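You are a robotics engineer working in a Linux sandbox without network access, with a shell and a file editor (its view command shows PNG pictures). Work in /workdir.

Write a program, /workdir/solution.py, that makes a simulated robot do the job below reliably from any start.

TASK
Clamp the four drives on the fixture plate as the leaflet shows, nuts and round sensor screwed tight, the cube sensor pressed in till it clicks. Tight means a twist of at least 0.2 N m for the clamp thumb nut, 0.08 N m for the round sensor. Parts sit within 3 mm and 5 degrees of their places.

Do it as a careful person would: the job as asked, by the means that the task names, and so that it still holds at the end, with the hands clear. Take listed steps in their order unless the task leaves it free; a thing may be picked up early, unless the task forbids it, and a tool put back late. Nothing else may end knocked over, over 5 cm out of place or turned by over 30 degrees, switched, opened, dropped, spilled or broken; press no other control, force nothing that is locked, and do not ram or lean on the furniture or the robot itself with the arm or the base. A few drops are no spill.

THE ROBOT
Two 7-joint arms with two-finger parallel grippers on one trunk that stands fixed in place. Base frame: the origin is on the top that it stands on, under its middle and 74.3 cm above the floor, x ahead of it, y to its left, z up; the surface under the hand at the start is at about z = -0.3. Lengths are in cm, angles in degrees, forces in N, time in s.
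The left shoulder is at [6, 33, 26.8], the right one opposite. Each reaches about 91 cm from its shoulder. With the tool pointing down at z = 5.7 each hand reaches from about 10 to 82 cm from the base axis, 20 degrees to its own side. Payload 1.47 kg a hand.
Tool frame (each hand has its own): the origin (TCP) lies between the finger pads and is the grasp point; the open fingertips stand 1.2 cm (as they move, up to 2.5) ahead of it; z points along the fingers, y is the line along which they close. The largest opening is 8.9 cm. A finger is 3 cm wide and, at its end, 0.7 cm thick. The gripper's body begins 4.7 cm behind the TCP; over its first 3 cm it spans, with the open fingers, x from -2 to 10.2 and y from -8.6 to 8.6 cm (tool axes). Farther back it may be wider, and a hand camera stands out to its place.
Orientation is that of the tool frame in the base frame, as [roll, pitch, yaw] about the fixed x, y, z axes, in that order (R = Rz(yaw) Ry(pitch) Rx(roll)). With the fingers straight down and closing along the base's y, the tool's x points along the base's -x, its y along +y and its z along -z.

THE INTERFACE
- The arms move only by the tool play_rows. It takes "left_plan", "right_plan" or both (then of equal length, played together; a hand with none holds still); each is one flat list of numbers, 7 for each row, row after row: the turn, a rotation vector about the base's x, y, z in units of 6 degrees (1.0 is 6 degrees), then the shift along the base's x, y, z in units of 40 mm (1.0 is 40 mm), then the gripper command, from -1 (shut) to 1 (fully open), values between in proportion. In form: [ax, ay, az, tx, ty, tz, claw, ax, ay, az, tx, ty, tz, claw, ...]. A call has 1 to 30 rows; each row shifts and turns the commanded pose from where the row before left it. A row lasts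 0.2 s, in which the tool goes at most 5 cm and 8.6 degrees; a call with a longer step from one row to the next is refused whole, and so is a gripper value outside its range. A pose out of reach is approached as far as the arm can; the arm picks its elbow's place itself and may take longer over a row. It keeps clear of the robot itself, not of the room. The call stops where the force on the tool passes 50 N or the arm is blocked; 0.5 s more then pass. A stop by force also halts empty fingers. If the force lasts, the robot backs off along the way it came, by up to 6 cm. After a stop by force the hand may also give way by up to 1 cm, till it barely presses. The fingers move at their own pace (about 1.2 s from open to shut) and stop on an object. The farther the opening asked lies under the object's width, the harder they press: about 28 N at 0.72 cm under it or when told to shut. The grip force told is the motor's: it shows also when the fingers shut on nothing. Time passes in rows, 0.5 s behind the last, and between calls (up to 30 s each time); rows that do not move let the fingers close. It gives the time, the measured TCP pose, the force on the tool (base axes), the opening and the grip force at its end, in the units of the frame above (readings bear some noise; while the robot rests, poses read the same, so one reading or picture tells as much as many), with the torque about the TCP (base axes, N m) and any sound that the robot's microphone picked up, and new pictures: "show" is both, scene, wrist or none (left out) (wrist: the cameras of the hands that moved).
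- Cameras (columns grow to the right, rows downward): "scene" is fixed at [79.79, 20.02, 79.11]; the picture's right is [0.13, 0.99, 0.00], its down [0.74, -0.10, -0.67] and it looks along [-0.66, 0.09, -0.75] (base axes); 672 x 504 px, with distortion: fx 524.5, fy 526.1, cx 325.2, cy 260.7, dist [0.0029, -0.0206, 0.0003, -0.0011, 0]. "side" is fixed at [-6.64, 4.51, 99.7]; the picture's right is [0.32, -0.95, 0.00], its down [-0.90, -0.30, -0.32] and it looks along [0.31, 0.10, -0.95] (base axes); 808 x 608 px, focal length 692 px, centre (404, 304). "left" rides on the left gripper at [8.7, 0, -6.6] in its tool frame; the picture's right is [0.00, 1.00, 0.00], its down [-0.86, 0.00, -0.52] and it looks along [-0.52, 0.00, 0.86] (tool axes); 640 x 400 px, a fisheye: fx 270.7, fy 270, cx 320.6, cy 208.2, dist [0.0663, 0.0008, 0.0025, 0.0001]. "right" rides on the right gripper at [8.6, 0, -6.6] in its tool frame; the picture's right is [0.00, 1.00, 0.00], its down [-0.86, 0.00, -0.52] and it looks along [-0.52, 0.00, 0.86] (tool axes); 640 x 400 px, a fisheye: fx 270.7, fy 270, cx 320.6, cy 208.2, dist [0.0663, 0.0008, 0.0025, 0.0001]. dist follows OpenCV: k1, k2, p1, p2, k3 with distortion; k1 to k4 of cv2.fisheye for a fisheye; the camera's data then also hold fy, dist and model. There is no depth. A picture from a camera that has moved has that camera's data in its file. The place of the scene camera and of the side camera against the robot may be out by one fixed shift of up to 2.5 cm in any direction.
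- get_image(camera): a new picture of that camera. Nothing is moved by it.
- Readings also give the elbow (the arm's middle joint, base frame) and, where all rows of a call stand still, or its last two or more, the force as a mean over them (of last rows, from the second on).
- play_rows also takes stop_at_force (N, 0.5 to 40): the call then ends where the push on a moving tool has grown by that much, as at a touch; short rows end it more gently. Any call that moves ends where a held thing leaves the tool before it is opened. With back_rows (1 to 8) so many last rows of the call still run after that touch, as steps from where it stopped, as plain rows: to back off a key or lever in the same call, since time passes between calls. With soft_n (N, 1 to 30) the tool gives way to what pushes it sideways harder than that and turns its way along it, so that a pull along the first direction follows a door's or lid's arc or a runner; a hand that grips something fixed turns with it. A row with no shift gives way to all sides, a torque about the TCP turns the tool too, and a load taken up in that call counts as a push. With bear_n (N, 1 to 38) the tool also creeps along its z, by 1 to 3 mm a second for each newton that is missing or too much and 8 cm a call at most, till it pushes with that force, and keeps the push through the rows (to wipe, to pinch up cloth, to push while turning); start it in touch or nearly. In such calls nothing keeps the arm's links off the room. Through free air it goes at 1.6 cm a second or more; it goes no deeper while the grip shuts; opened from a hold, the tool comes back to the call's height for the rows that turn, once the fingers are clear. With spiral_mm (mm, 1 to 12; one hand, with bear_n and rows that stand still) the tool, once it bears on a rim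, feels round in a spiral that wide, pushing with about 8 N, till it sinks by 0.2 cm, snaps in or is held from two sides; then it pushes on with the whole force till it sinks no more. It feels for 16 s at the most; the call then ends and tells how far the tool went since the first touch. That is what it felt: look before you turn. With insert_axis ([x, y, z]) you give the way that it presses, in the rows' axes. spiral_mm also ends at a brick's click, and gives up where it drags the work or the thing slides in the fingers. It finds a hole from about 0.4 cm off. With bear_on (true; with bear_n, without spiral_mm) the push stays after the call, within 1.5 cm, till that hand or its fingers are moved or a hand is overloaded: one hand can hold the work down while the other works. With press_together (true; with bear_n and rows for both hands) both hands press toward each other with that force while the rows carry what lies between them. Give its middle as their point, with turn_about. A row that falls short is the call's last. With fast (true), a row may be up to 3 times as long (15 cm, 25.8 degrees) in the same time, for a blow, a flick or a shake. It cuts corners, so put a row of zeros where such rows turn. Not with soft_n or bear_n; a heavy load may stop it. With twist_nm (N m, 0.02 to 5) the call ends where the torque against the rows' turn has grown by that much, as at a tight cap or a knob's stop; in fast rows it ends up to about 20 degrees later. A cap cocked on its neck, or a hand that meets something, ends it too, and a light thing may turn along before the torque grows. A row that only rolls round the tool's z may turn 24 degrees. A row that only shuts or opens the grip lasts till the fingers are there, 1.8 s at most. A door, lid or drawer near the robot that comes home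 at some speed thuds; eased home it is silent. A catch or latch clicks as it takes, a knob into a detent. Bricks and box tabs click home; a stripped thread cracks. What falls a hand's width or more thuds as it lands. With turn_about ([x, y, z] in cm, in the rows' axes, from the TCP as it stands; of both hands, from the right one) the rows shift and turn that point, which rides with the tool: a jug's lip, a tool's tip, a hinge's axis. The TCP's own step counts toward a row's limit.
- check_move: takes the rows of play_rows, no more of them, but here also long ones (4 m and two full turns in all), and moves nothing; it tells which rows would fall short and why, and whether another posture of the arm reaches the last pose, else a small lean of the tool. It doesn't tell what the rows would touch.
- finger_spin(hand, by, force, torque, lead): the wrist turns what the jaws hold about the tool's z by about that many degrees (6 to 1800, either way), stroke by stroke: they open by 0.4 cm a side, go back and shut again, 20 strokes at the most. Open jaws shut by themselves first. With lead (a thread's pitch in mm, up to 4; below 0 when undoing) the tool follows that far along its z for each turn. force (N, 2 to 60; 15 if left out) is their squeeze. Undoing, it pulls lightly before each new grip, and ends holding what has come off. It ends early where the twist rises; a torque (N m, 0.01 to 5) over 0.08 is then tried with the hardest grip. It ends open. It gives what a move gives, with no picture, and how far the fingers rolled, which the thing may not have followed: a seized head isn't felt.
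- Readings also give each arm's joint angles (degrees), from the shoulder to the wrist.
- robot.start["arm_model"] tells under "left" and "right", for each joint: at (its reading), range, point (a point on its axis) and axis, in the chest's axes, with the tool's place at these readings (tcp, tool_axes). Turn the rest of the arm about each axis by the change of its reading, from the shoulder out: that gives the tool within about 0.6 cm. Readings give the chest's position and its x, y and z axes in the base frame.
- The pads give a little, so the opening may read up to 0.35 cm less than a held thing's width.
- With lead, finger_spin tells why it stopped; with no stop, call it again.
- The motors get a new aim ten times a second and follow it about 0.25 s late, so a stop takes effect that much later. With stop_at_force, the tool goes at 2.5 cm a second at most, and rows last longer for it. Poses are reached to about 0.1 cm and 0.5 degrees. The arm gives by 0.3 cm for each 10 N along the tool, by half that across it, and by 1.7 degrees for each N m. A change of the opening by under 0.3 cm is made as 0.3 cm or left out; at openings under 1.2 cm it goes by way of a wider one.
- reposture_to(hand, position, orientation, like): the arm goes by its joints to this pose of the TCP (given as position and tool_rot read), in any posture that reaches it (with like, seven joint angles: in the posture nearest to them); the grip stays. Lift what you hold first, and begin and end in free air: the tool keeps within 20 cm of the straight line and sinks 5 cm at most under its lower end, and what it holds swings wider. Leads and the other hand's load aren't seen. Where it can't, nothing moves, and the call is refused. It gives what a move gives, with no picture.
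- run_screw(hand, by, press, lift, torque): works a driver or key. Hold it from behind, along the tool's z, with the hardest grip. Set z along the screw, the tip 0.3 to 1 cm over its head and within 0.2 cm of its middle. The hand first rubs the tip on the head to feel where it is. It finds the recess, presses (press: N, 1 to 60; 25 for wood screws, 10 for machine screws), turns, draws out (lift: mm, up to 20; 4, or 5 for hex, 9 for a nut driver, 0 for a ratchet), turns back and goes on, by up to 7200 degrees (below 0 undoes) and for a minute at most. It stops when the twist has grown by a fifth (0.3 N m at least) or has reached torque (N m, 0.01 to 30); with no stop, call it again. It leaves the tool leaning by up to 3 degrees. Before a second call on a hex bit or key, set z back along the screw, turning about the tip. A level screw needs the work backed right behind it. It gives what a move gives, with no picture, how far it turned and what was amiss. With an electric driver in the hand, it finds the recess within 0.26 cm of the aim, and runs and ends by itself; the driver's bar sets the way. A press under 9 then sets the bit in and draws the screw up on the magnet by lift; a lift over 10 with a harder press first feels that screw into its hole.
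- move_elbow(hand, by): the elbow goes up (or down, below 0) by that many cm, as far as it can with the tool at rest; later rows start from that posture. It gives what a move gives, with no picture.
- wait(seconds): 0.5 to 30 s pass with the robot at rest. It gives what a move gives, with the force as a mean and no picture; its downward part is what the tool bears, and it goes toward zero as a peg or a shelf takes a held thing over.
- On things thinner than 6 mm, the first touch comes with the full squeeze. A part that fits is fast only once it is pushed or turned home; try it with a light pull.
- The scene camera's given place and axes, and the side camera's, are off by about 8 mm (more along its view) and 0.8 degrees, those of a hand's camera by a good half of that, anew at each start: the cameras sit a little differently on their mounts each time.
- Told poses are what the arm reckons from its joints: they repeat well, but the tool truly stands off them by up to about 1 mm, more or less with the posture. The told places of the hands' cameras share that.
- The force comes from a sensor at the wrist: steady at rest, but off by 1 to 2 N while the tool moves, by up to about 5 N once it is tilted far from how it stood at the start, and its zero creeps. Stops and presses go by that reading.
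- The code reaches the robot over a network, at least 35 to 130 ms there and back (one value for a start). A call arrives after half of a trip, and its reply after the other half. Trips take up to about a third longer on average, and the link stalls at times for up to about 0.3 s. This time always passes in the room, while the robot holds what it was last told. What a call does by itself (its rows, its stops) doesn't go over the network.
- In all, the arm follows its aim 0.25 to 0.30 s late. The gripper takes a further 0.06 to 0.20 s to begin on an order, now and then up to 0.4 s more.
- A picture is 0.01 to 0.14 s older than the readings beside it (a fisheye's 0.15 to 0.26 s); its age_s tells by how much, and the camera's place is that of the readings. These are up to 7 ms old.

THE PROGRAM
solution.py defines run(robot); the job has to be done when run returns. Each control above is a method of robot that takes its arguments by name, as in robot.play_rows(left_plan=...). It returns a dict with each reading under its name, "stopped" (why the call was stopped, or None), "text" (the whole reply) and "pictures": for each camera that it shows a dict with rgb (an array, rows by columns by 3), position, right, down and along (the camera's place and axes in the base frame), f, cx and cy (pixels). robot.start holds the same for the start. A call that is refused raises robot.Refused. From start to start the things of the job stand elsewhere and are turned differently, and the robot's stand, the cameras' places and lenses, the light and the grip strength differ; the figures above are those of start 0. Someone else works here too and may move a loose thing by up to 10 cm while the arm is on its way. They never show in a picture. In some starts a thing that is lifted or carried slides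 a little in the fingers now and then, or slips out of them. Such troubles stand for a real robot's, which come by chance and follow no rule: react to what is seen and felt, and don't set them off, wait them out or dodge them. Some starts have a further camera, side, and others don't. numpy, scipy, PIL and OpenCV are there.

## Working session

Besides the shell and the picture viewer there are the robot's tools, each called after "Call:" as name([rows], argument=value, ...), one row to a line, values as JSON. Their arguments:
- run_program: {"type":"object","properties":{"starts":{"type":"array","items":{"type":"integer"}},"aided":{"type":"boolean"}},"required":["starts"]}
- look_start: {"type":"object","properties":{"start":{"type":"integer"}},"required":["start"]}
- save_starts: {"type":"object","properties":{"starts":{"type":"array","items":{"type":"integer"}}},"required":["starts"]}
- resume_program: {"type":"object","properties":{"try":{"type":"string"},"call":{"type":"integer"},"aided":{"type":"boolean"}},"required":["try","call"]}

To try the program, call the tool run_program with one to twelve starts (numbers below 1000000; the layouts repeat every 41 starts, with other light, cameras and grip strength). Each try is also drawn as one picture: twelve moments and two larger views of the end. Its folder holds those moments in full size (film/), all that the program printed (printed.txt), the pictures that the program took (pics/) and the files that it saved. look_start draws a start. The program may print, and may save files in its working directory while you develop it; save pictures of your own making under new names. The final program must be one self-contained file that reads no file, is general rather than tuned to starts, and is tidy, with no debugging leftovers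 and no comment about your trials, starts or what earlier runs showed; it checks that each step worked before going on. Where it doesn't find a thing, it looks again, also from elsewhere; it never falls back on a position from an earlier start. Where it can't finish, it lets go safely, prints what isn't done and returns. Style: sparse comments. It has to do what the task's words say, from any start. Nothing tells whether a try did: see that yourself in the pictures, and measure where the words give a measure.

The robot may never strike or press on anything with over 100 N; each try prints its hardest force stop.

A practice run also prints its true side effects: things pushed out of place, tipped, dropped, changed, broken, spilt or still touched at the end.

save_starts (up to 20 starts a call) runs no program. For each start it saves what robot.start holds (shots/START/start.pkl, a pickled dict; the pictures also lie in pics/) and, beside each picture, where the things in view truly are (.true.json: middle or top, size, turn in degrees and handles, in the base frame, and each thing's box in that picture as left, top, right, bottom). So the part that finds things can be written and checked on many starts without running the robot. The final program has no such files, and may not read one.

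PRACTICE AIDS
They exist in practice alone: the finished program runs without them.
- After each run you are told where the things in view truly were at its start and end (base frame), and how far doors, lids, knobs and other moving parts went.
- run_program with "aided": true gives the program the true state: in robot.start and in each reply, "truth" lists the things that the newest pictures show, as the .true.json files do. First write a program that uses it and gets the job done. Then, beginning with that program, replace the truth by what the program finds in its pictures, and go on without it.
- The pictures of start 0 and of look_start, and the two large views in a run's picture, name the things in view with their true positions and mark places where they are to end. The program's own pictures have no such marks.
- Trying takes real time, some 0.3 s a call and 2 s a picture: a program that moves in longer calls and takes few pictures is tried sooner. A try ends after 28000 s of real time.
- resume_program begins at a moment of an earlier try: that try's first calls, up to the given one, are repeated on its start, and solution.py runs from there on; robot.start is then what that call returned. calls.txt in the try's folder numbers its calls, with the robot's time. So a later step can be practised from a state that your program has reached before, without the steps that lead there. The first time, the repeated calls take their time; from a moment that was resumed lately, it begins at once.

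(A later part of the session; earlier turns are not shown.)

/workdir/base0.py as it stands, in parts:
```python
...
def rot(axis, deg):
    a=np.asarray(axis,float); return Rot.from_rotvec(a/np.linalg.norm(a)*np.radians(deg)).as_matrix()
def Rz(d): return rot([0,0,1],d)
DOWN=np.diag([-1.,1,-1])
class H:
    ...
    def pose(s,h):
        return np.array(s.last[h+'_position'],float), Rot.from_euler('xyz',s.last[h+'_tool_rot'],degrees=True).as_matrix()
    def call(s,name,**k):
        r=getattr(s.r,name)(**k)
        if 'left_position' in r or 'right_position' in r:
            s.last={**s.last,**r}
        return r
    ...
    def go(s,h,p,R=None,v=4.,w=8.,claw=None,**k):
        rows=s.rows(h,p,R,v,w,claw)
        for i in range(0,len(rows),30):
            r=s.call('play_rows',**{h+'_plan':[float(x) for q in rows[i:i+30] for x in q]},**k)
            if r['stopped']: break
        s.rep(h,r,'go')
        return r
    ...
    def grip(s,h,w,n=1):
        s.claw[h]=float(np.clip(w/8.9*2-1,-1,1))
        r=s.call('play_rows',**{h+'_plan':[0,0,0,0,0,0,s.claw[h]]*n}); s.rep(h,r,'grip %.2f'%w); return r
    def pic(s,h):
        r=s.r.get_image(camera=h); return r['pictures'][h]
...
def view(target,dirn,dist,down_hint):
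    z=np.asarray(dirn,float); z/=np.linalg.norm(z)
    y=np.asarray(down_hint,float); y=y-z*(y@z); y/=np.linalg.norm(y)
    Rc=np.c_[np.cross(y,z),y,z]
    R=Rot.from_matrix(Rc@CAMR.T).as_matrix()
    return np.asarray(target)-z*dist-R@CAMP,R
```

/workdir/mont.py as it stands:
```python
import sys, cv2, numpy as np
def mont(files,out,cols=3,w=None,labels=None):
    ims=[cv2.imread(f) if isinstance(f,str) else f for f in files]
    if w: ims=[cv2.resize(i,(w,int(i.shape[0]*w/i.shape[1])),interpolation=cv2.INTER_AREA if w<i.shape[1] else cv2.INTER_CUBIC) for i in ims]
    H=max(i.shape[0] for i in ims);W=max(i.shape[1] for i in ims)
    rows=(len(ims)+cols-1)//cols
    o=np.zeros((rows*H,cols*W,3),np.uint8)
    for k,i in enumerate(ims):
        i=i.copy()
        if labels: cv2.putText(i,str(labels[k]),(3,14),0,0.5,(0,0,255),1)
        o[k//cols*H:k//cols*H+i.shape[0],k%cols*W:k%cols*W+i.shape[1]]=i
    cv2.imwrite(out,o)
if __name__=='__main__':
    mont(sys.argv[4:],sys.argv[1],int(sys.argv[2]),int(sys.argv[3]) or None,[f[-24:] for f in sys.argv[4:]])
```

View /workdir/v/a.png

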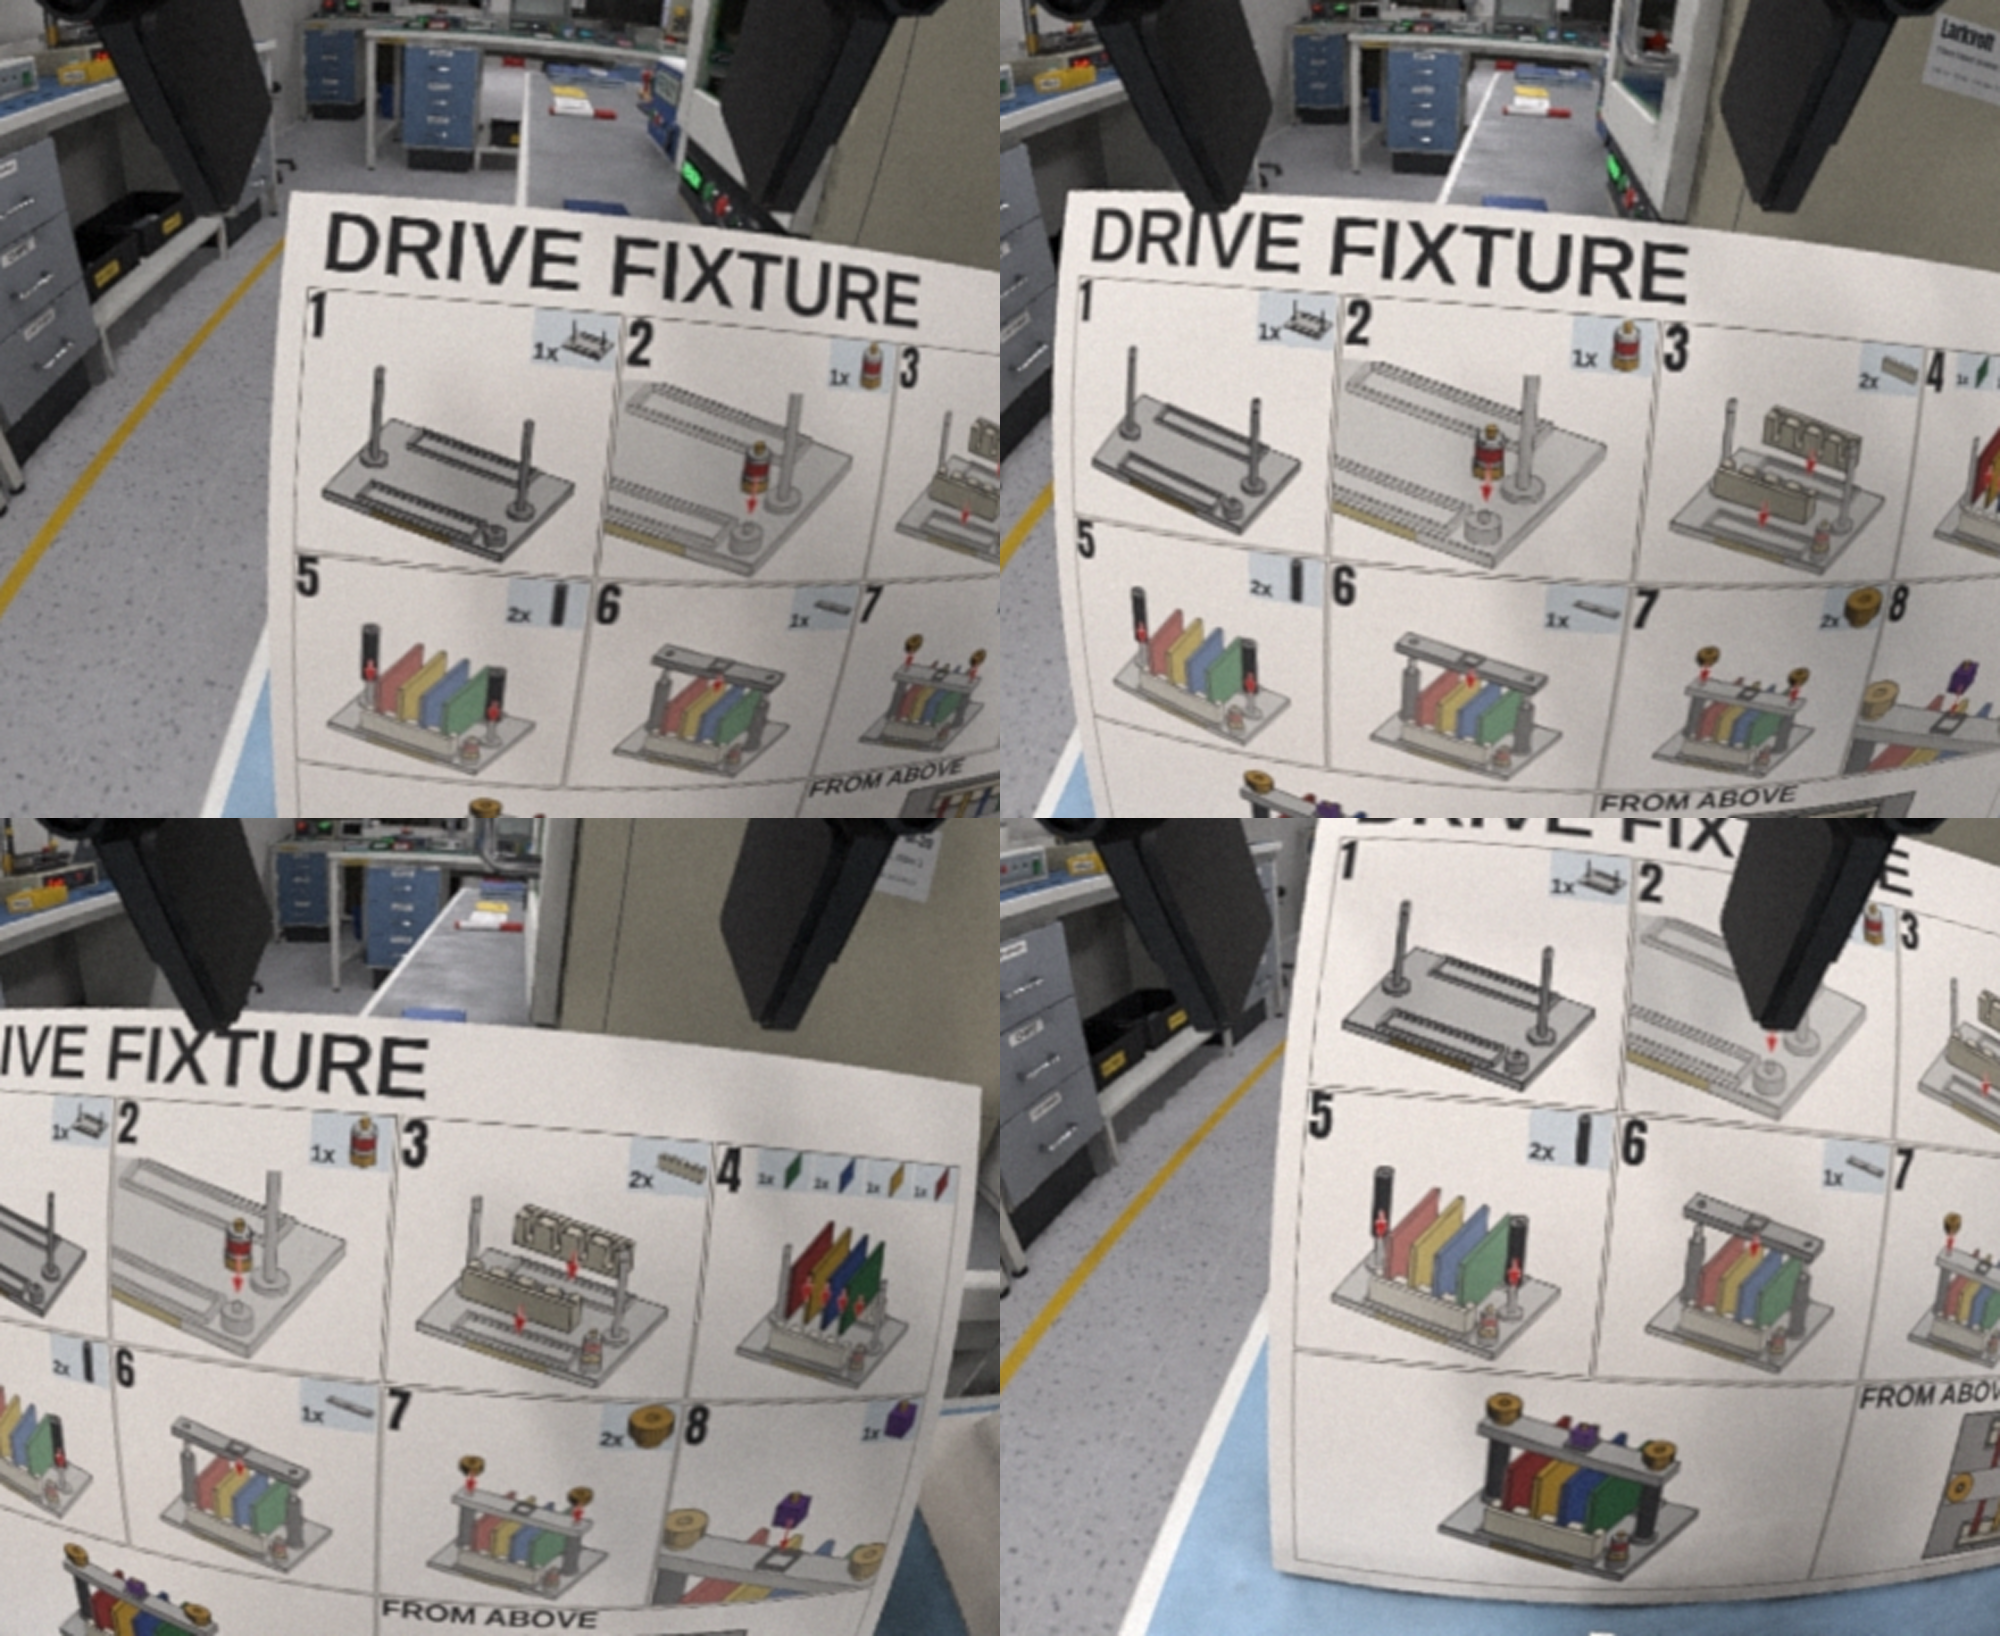

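View /workdir/v/b.png

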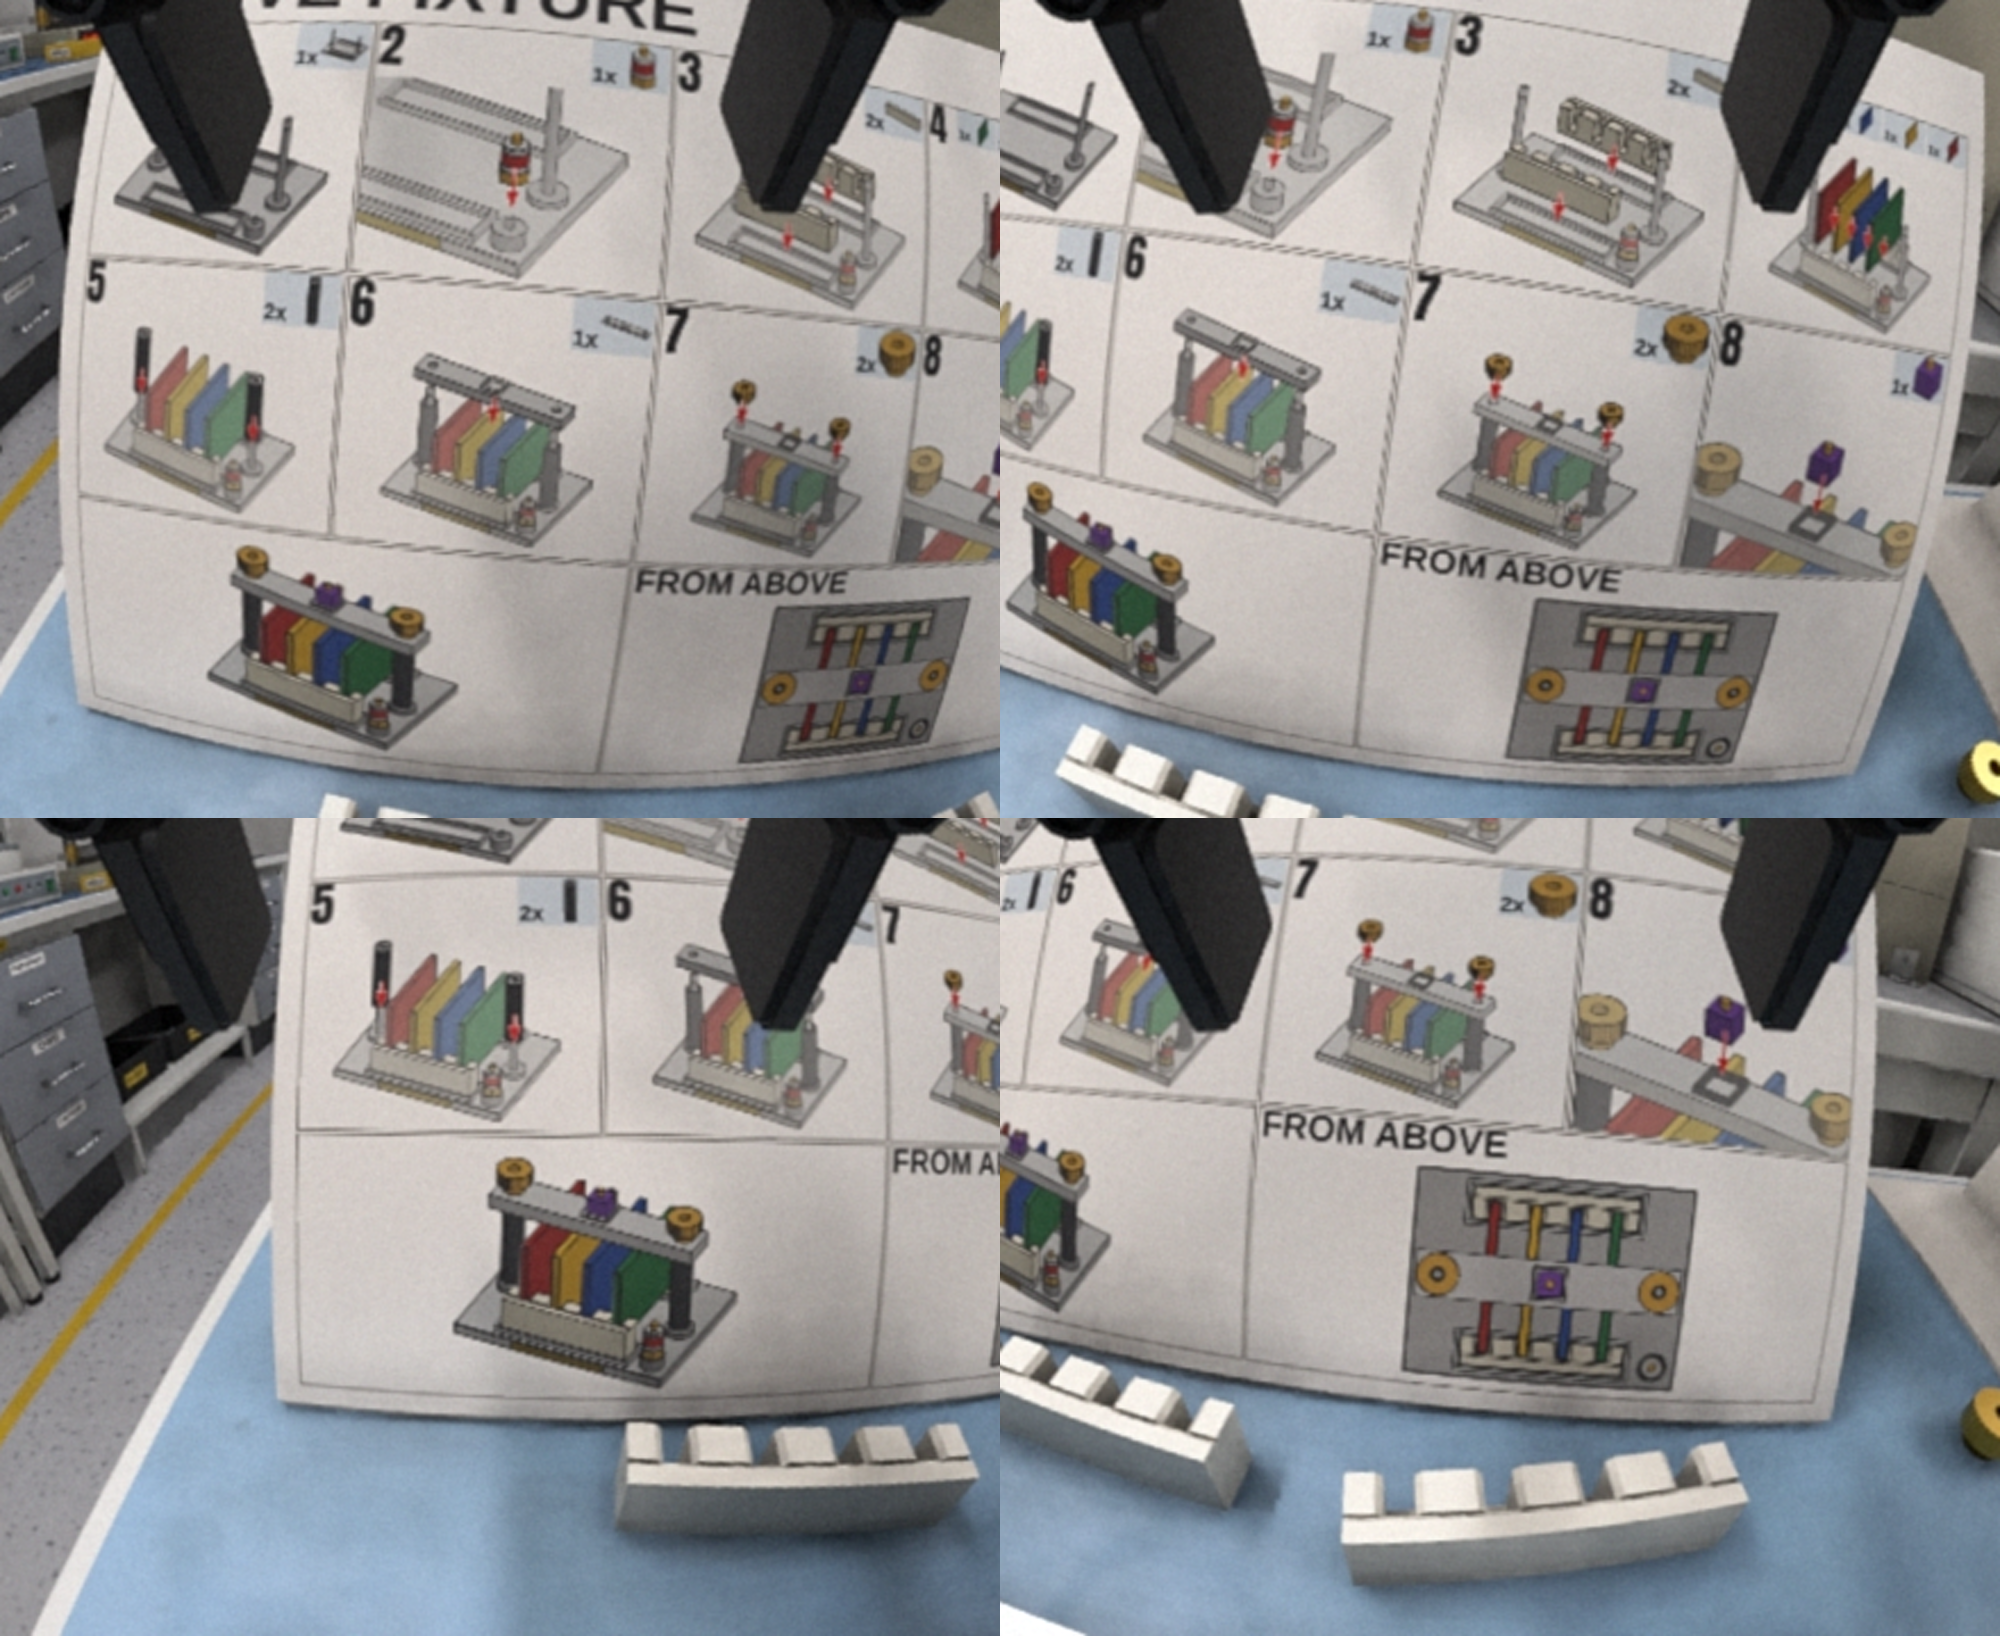

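```bash
cd /workdir && python3 mont.py v/a.png 4 500 shots/{1,2,3,4,5,6,7,8,10,11,12,13,14,15,16,17,18,19,20,21}/pics/000_right.png
python3 -c "
import pickle
for s in range(0,42):
    d=pickle.load(open(f'shots/{s}/start.pkl','rb'))
    p=d['pictures']
    print(s,d['left_position'],d['right_position'],d['left_tool_rot'][2],d['right_tool_rot'][2],d['left_joint angles'][::2],p['left']['f'],p['left']['cx'],p['left']['cy'],p['left']['rgb'].shape[:2],p['left'].get('model'),p['scene']['position'])
" | sed 's/, /,/g' | head -42
```

```text
0 [35.5,53.33,34.18] [31.89,3.35,36.84] -180.0 -180.0 [-61.0,20.7,8.7,136.8] 270.7 320.6 208.2 (400,640) fisheye [79.79 20.02 79.11]
1 [36.63,41.93,34.67] [38.78,5.73,31.88] 179.9 179.9 [-52.2,25.2,14.2,148.2] 270.7 320.6 208.2 (400,640) fisheye [94.03 62.45 99.49]
2 [34.02,52.98,36.22] [38.96,3.71,32.31] 180.0 180.0 [-57.0,16.1,7.2,137.1] 270.7 320.6 208.2 (400,640) fisheye [ 6.95 84.11 64.97]
3 [41.01,48.57,31.04] [46.27,0.68,36.65] -180.0 180.0 [-63.9,33.1,12.5,144.5] 270.7 320.6 208.2 (400,640) fisheye [18.51 87.53 60.61]
4 [41.5,40.92,34.5] [31.84,3.62,39.15] 180.0 -180.0 [-49.1,28.4,12.1,155.5] 270.7 320.6 208.2 (400,640) fisheye [-16.52 -25.27  74.18]
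5 [34.68,48.33,38.76] [31.94,2.72,38.66] 179.6 -180.0 [-53.1,17.5,8.3,142.1] 270.7 320.6 208.2 (400,640) fisheye [74.36 33.85 84.48]
6 [6.88,73.03,39.69] [31.64,5.07,36.87] 180.0 -180.0 [-84.7,-3.5,-0.8,91.9] 270.7 320.6 208.2 (400,640) fisheye [79.8  15.43 72.68]
7 [6.87,73.01,38.91] [38.65,6.33,28.89] 179.9 180.0 [-84.5,-3.6,-0.9,92.0] 270.7 320.6 208.2 (400,640) fisheye [-47.51 113.99  86.46]
8 [35.24,49.56,39.39] [39.12,1.75,37.22] -179.6 -180.0 [-58.8,20.6,9.7,140.4] 270.7 320.6 208.2 (400,640) fisheye [ -7.38 -19.87  80.65]
9 [39.87,52.99,30.75] [46.17,3.0,29.83] 180.0 180.0 [-61.1,26.1,8.4,141.8] 270.7 320.6 208.2 (400,640) fisheye [-14.88 -21.83  82.59]
10 [32.14,37.72,36.72] [46.23,1.75,31.89] 180.0 180.0 [-47.5,21.9,15.5,149.7] 270.7 320.6 208.2 (400,640) fisheye [78.46 45.31 65.74]
11 [42.07,48.3,31.91] [46.18,2.09,33.27] 180.0 -179.9 [-61.7,32.4,11.1,146.9] 270.7 320.6 208.2 (400,640) fisheye [-17.94 -26.63  75.02]
12 [33.04,46.54,39.15] [38.58,6.55,34.49] -180.0 -180.0 [-54.2,17.9,10.1,141.4] 270.7 320.6 208.2 (400,640) fisheye [ -8.44 -20.99  84.16]
13 [44.26,47.64,30.68] [31.95,2.57,38.8] -179.9 -180.0 [-53.2,28.4,7.5,152.5] 270.7 320.6 208.2 (400,640) fisheye [-15.32 -32.49  64.18]
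14 [38.36,51.29,32.19] [46.22,2.15,31.7] -180.0 -180.0 [-59.0,24.1,9.4,141.6] 270.7 320.6 208.2 (400,640) fisheye [-10.69 -22.67  79.74]
15 [40.79,48.81,37.87] [31.84,3.87,38.05] 180.0 180.0 [-56.1,25.1,8.4,147.4] 270.7 320.6 208.2 (400,640) fisheye [67.01 51.54 79.27]
16 [43.26,50.22,37.82] [38.7,6.05,35.23] -179.9 180.0 [-73.5,40.4,11.0,145.3] 270.7 320.6 208.2 (400,640) fisheye [ 42.03 -51.45  67.4 ]
17 [33.75,47.49,38.98] [38.96,3.51,31.59] -179.9 -180.0 [-36.6,6.1,3.2,148.8] 270.7 320.6 208.2 (400,640) fisheye [ 92.41  49.08 102.3 ]
18 [34.59,44.5,34.73] [38.52,7.06,35.87] -179.9 -179.9 [-50.5,19.9,11.5,145.4] 270.7 320.6 208.2 (400,640) fisheye [ 3.67 81.24 83.72]
19 [31.01,39.71,38.17] [38.67,6.07,36.46] 180.0 180.0 [-52.8,21.2,15.2,144.5] 270.7 320.6 208.2 (400,640) fisheye [ -1.04 -17.84  79.57]
20 [31.5,47.2,36.98] [38.48,7.08,33.84] 180.0 180.0 [-52.3,15.2,9.0,140.1] 270.7 320.6 208.2 (400,640) fisheye [-1.05 88.25 70.25]
21 [42.69,49.19,39.34] [38.9,4.49,36.01] -179.9 -180.0 [-71.1,38.2,11.2,145.9] 270.7 320.6 208.2 (400,640) fisheye [-19.12 -33.91  80.78]
22 [38.91,52.21,34.68] [38.94,3.87,29.97] -179.9 -179.9 [-61.5,25.3,8.9,141.3] 270.7 320.6 208.2 (400,640) fisheye [-15.63 -15.08  90.21]
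23 [39.26,50.69,29.08] [38.62,6.57,34.58] 180.0 -180.0 [-58.6,25.9,9.9,143.0] 270.7 320.6 208.2 (400,640) fisheye [-23.68 -34.08 101.12]
24 [36.89,40.94,36.9] [39.14,1.54,38.05] 179.8 180.0 [-50.6,24.7,13.6,150.2] 270.7 320.6 208.2 (400,640) fisheye [-12.49 -23.62  83.93]
25 [28.78,43.83,28.64] [38.81,5.14,30.53] 180.0 180.0 [-56.0,20.9,16.0,136.1] 270.7 320.6 208.2 (400,640) fisheye [-24.16 -23.93  60.35]
26 [18.66,71.06,32.55] [38.88,4.69,31.83] 180.0 180.0 [-69.4,-1.9,-0.5,108.8] 270.7 320.6 208.2 (400,640) fisheye [-22.47 -19.85  75.78]
27 [18.53,70.99,29.23] [45.4,9.0,29.77] 179.9 -180.0 [-70.6,-1.0,-0.3,108.5] 270.7 320.6 208.2 (400,640) fisheye [-12.31 -34.2   65.98]
28 [6.78,73.07,38.93] [38.84,4.92,31.76] -179.9 -179.9 [-85.5,-2.9,-0.7,91.8] 270.7 320.6 208.2 (400,640) fisheye [77.77 61.34 86.23]
29 [40.5,49.65,29.33] [38.71,5.96,36.32] -180.0 -180.0 [-56.6,26.2,9.5,145.5] 270.7 320.6 208.2 (400,640) fisheye [ -6.34 -11.07  81.28]
30 [18.6,70.99,36.64] [38.98,4.04,35.23] 180.0 -179.9 [-100.8,24.4,6.7,102.2] 270.7 320.6 208.2 (400,640) fisheye [-16.65 -22.69  65.02]
31 [38.29,43.96,36.62] [39.02,3.14,32.46] -179.9 180.0 [-53.4,25.2,12.2,148.5] 270.7 320.6 208.2 (400,640) fisheye [ -4.05 -18.93  85.63]
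32 [31.29,38.13,37.3] [38.54,7.21,34.79] 180.0 180.0 [-52.7,23.1,17.0,145.6] 270.7 320.6 208.2 (400,640) fisheye [-11.89 -16.47  75.9 ]
33 [39.6,47.37,36.07] [38.66,6.4,29.37] 180.0 180.0 [-56.3,25.6,10.3,146.5] 270.7 320.6 208.2 (400,640) fisheye [-21.56 -28.14  67.69]
34 [38.15,51.47,31.11] [38.51,7.17,34.46] -179.9 -179.9 [-45.6,13.2,5.0,145.5] 270.7 320.6 208.2 (400,640) fisheye [93.85  9.52 73.01]
35 [6.88,73.05,36.98] [38.81,4.76,35.69] -180.0 -180.0 [-80.2,-7.2,-1.8,92.9] 270.7 320.6 208.2 (400,640) fisheye [87.85 64.81 70.32]
36 [29.86,44.47,28.56] [39.19,0.13,38.15] 180.0 -180.0 [-54.7,20.5,14.9,137.6] 270.7 320.6 208.2 (400,640) fisheye [ -7.35 -22.77  89.37]
37 [6.87,73.07,29.54] [46.22,2.57,33.79] 180.0 180.0 [-82.9,-5.2,-1.4,92.5] 270.7 320.6 208.2 (400,640) fisheye [-14.54 -19.02  77.76]
38 [6.82,73.02,34.58] [31.82,3.71,37.49] 180.0 -180.0 [-86.9,-1.6,-0.4,91.6] 270.7 320.6 208.2 (400,640) fisheye [ -6.04 -24.25  82.01]
39 [40.81,44.51,36.05] [39.0,-3.17,28.94] -180.0 -180.0 [-52.7,26.6,10.7,151.1] 270.7 320.6 208.2 (400,640) fisheye [81.69 55.7  67.81]
40 [36.86,52.39,36.89] [39.0,3.45,33.28] 180.0 -179.9 [-61.8,22.8,9.0,138.9] 270.7 320.6 208.2 (400,640) fisheye [75.88 57.32 75.41]
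41 [35.71,53.21,38.99] [49.71,0.09,31.03] -180.0 -179.8 [-46.1,9.1,3.4,142.3] 270.7 320.6 208.2 (400,640) fisheye [ -1.63 -27.53  86.96]
```

View /workdir/v/a.png

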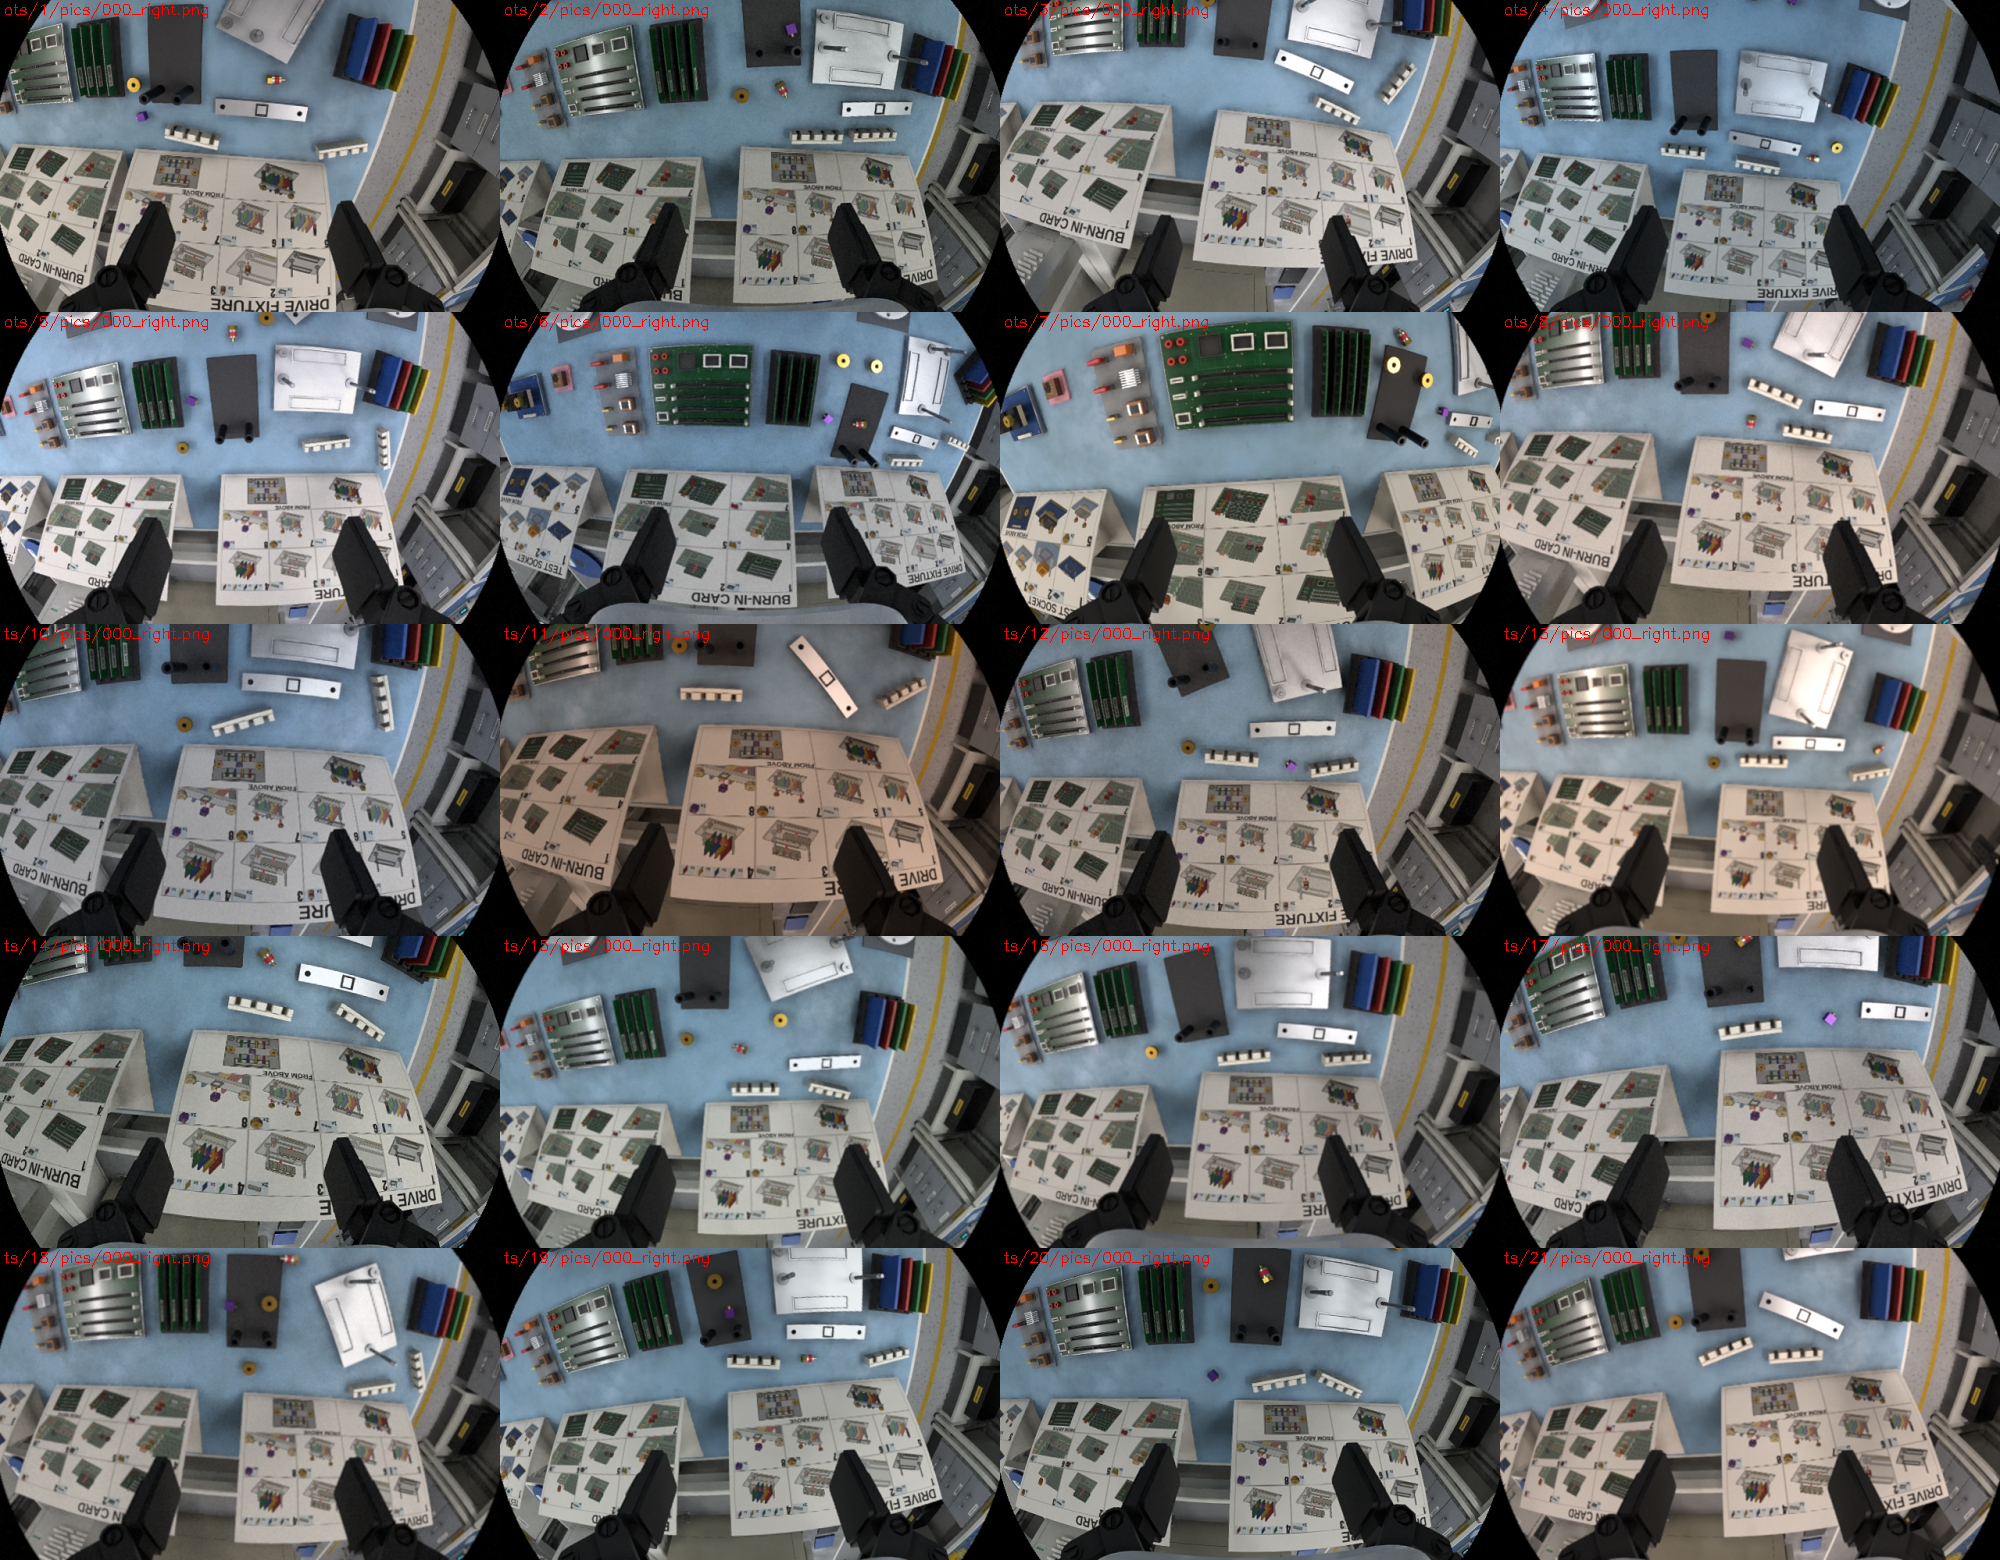

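```bash
cd /workdir && python3 -c "
import cv2,numpy as np
o=[]
for s in range(41):
    g=cv2.imread(f'shots/{s}/pics/000_left.png',0).astype(np.float32)
    a=np.hypot(cv2.Sobel(g,5,1,0,ksize=1),cv2.Sobel(g,5,0,1,ksize=1)); b=cv2.GaussianBlur(g,(0,0),2); b=np.hypot(cv2.Sobel(b,5,1,0,ksize=1),cv2.Sobel(b,5,0,1,ksize=1))
    n=np.median(np.abs(g-cv2.GaussianBlur(g,(0,0),1.5))[100:300,200:440])
    o.append((round(float(np.percentile(a,99.7)/np.percentile(b,99.7)),2),s,round(float(n),2),int(np.percentile(g,90))))
print(sorted(o))
import pickle
from scipy.spatial.transform import Rotation as Rot
for s in range(4):
  d=pickle.load(open(f'shots/{s}/start.pkl','rb'))
  for h in ('left','right'):
    p=d['pictures'][h]; m=d['arm_model'][h]
    R=np.array(m['tool_axes']).T; t=np.array(d[h+'_position'])
    print(s,h,((p['position']-t)@R).round(2),(np.array([p['right'],p['down'],p['along']])@R).round(4).tolist())
    # zero-config
    q=np.array(m['at']);P=np.array(m['point']);A=np.array(m['axis']);t=np.array(m['tcp'])
    for i in range(7):
        Q=Rot.from_rotvec(A[i]/np.linalg.norm(A[i])*np.radians(-q[i])).as_matrix()
        P[i+1:]=(P[i+1:]-P[i])@Q.T+P[i];A[i+1:]=A[i+1:]@Q.T;t=Q@(t-P[i])+P[i];R=Q@R
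    if s==0: print(P.round(2).tolist(),A.round(3).tolist(),t.round(2),R.round(3).tolist())
"

```

```text
[(1.85, 12, 1.13, 192), (1.99, 0, 1.21, 191), (2.06, 27, 1.36, 182), (2.07, 25, 1.76, 158), (2.1, 33, 1.01, 156), (2.13, 30, 1.25, 147), (2.14, 24, 1.27, 150), (2.19, 14, 1.46, 155), (2.22, 23, 1.66, 180), (2.28, 28, 1.37, 121), (2.29, 22, 1.53, 178), (2.3, 6, 2.07, 166), (2.35, 4, 1.03, 159), (2.36, 13, 1.23, 177), (2.39, 9, 1.65, 193), (2.41, 8, 1.23, 181), (2.42, 38, 1.55, 183), (2.43, 31, 1.16, 151), (2.45, 34, 1.17, 176), (2.46, 2, 1.17, 162), (2.5, 11, 0.96, 127), (2.5, 20, 1.17, 137), (2.5, 36, 1.62, 139), (2.5, 37, 1.9, 199), (2.51, 21, 1.46, 141), (2.62, 19, 1.45, 165), (2.67, 18, 1.49, 162), (2.71, 26, 1.36, 139), (2.83, 40, 1.3, 146), (2.88, 16, 1.4, 170), (2.89, 5, 1.61, 207), (2.91, 29, 2.11, 151), (2.91, 32, 2.3, 198), (2.93, 7, 1.29, 160), (3.03, 17, 1.6, 158), (3.13, 39, 1.38, 209), (3.22, 15, 1.94, 172), (3.37, 10, 2.22, 171), (3.44, 3, 1.31, 167), (3.47, 35, 1.5, 154), (3.57, 1, 1.72, 161)]
0 left [ 8.63  0.08 -6.43] [[0.0009, 1.0, -0.0013], [-0.8565, 0.0001, -0.5161], [-0.5161, 0.0015, 0.8565]]
[[6.0, 33.0, 0.0], [6.0, 33.0, 0.0], [6.01, 33.0, 29.31], [11.25, 33.0, 29.3], [3.49, 33.0, 63.55], [3.49, 33.0, 63.55], [-4.11, 33.0, 73.25]] [[0.0, 0.0, -1.0], [0.0, 1.0, 0.0], [-0.0, 0.0, -1.0], [0.0, 1.0, -0.0], [-0.0, -0.0, -1.0], [-0.0, 1.0, -0.0], [-0.0, -0.0, -1.0]] [-4.1  33.01 88.23] [[-1.0, 0.0, 0.0], [-0.0, -1.0, 0.0], [0.0, 0.0, 1.0]]
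0 right [ 8.6  -0.02 -6.46] [[0.001, 1.0, -0.0011], [-0.8568, 0.0002, -0.5158], [-0.5158, 0.0014, 0.8568]]
[[6.0, -33.0, 0.0], [6.0, -33.0, 0.0], [6.0, -33.0, 29.3], [11.25, -33.0, 29.3], [3.5, -33.0, 63.55], [3.5, -33.0, 63.55], [-4.09, -33.0, 73.25]] [[0.0, 0.0, 1.0], [0.0, 1.0, 0.0], [-0.0, -0.0, 1.0], [0.0, 1.0, -0.0], [0.0, 0.0, 1.0], [0.0, 1.0, 0.0], [-0.0, 0.0, 1.0]] [ -4.09 -33.    88.23] [[-1.0, -0.0, -0.0], [0.0, -1.0, 0.0], [-0.0, 0.0, 1.0]]
1 left [ 8.63  0.07 -6.43] [[0.0005, 1.0, -0.0001], [-0.8566, 0.0003, -0.516], [-0.516, 0.0004, 0.8566]]
1 right [ 8.59 -0.03 -6.46] [[0.0002, 1.0, -0.0006], [-0.8566, -0.0001, -0.5159], [-0.5159, 0.0006, 0.8566]]
2 left [ 8.69  0.06 -6.43] [[0.0018, 1.0, 0.0007], [-0.8554, 0.002, -0.518], [-0.518, 0.0005, 0.8554]]
2 right [ 8.56 -0.04 -6.46] [[0.002, 1.0, 0.0007], [-0.8554, 0.0021, -0.5179], [-0.5179, 0.0004, 0.8554]]
3 left [ 8.65  0.04 -6.45] [[0.0017, 1.0, -0.0011], [-0.8557, 0.0009, -0.5174], [-0.5174, 0.0018, 0.8557]]
3 right [ 8.57  0.   -6.46] [[0.0015, 1.0, -0.0013], [-0.8559, 0.0006, -0.5172], [-0.5172, 0.0019, 0.8559]]
```

```bash
cd /workdir && cat base0.py > solution.py; cat >> solution.py <<'E'
def gpts():
    P=[]
    for y in (-5.2,-4.4,4.4,5.2):
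        for x in (-1.5,1.5):
            for z in (1.2,-1,-3,-5): P.append([x,y,z])
    for x in (-3.8,0,3.8):
        for y in (-8.6,-4,0,4,8.6):
            for z in (-5.5,-9,-13,-18): P.append([x,y,z])
    for x in (6,8,10.5):
        for y in (-2,2):
            for z in (-5.5,-9): P.append([x,y,z])
    return np.array(P)
def clear(p,R,T):
    W=gpts()@R.T+p; m=W[:,2].min()+.4
    for t in T:
        L=(W-t['centre'])@Rz(t['yaw'])
        d=np.linalg.norm(np.maximum(np.abs(L)-np.array(t['size'])/2,0),axis=1)
        m=min(m,d.min())
    L=(W-[61.5,.3,0])@Rz(-5)
    m=min(m,((L[:,2]-(L[:,0]+9.6)*1.73)*.5).min(), (np.hypot(W[:,0],W[:,1])-8).min())
    return m
def run(robot):
    b=H(robot); h='left'; T=[t for t in robot.start['truth'] if 'leaf' not in t['name']]; D=[]
    def snap(tag,hh='left'):
        b.call('wait',seconds=0.5)
        q=b.pic(hh); D.append(dict(tag=tag,hand=hh,pic=q,read={k:v for k,v in b.last.items() if k not in('pictures',)}))
    b.go('right',[35,-45,35])
    for x,y,z,yaw,tilt in [(35,20,28,0,0),(35,5,24,0,-20),(33,18,22,-80,0),(33,15,24,80,0),(32,12,20,150,0),(38,25,18,20,-15)]:
        b.go(h,[x,y,z],Rz(yaw)@rot([0,-1,0],tilt)@DOWN); snap('cal')
    g=lambda n,i=0:[t for t in T if t['name']==n][i]
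    def loc(t,p): return np.array([*t['centre'][:2],t['foot_top_z'][0]])+Rz(t['yaw'])@p
    pl=g('fixture plate')
    comb=max([g('comb block',0),g('comb block',1)],key=lambda t:t['centre'][1])
    nut=max([g('clamp thumb nut',0),g('clamp thumb nut',1)],key=lambda t:t['centre'][0])
    jobs=[('plate',loc(pl,[0,0,1]),[(-28,88),(62,88),(62,45),(-118,45),(-28,45)]),('boss',loc(pl,[7.3,-5.2,1]),[(62,80),(-28,60),(110,35),(62,30)]),
      ('pocket',loc(pl,[0,4.7,1]),[(62,88),(-118,70)]),('stud',loc(pl,[7.2,0,10]),[(62,20),(-28,70)]),
      ('comb',loc(comb,[0,0,1.5]),[(10,88),(10,45),(100,40),(-80,60),(170,65)]),('bar',loc(g('clamp bar'),[0,0,1]),[(-5,88),(-5,35),(-95,35),(85,50)]),
      ('round',loc(g('round sensor'),[0,0,1.3]),[(-10,88),(-10,45),(-100,35),(80,35)]),('drives',loc(g('red test drive'),[-1.3,0,4]),[(-10,88),(-10,40),(80,35),(-100,30),(170,40)]),
      ('sleeve',loc(g('spacer sleeve'),[0,0,5]),[(-50,88),(-50,35)]),('nut',loc(nut,[0,0,1]),[(-30,88),(0,30)]),('cube',loc(g('cube sensor'),[0,0,1]),[(-60,88),(-90,45),(0,45)])]
    for tag,c,vs in jobs:
        for az,el in vs:
            d=Rz(az)@[np.cos(np.radians(el)),0,-np.sin(np.radians(el))]
            for dist in np.arange(8,30,.5):
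                p,R=view(c,d,dist,Rz(az)@[1,0,1])
                if clear(p,R,T)>1.5: break
            else: print('none',tag); continue
            p0,R0=b.pose(h)
            y0=np.degrees(np.arctan2(-R0[0,1],R0[1,1]))
            b.go(h,[p0[0],p0[1],max(p0[2],24)])
            if abs(y0-az)>150: b.go(h,[(p0[0]+p[0])/2,(p0[1]+p[1])/2,24],Rz((y0+az)/2)@DOWN)
            up=[p[0],p[1],max(24,p[2])]
            rows=b.rows(h,up,R,100,100)+[[0,0,0,0,0,(p[2]-up[2])/4,1]]
            r=robot.check_move(left_plan=[float(x) for q in rows for x in q]); print('CHK',tag,az,el,dist,r['text'],list(r.keys()))
            if 'short' in r['text'] and 'no row' not in r['text'].lower(): continue
            b.go(h,up,R)
            if np.linalg.norm(b.pose(h)[0]-up)>1 or np.abs(b.pose(h)[1]-R).max()>.03: continue
            b.go(h,p,R); snap(tag)
    p0,R0=b.pose(h); b.go(h,[p0[0],p0[1],26]); b.go(h,[36,15,26],DOWN)
    p,R=view([36,15,29],[0,1,-.15],24,[0,0,1]); b.go('right',[38,-25,35],Rz(90)@DOWN); b.go('right',p,R); snap('grip','right')
    b.go(h,[36,17,26],Rz(-90)@DOWN)
    for w in (8.9,6,4,2.7,1.8,0.7,0):
        b.grip(h,w); snap('grip','right'); snap('fing')
    robot.get_image(camera='scene');robot.get_image(camera='side')
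    pickle.dump(D,open('cap.pkl','wb'))
E
```

```text
(no output)
```

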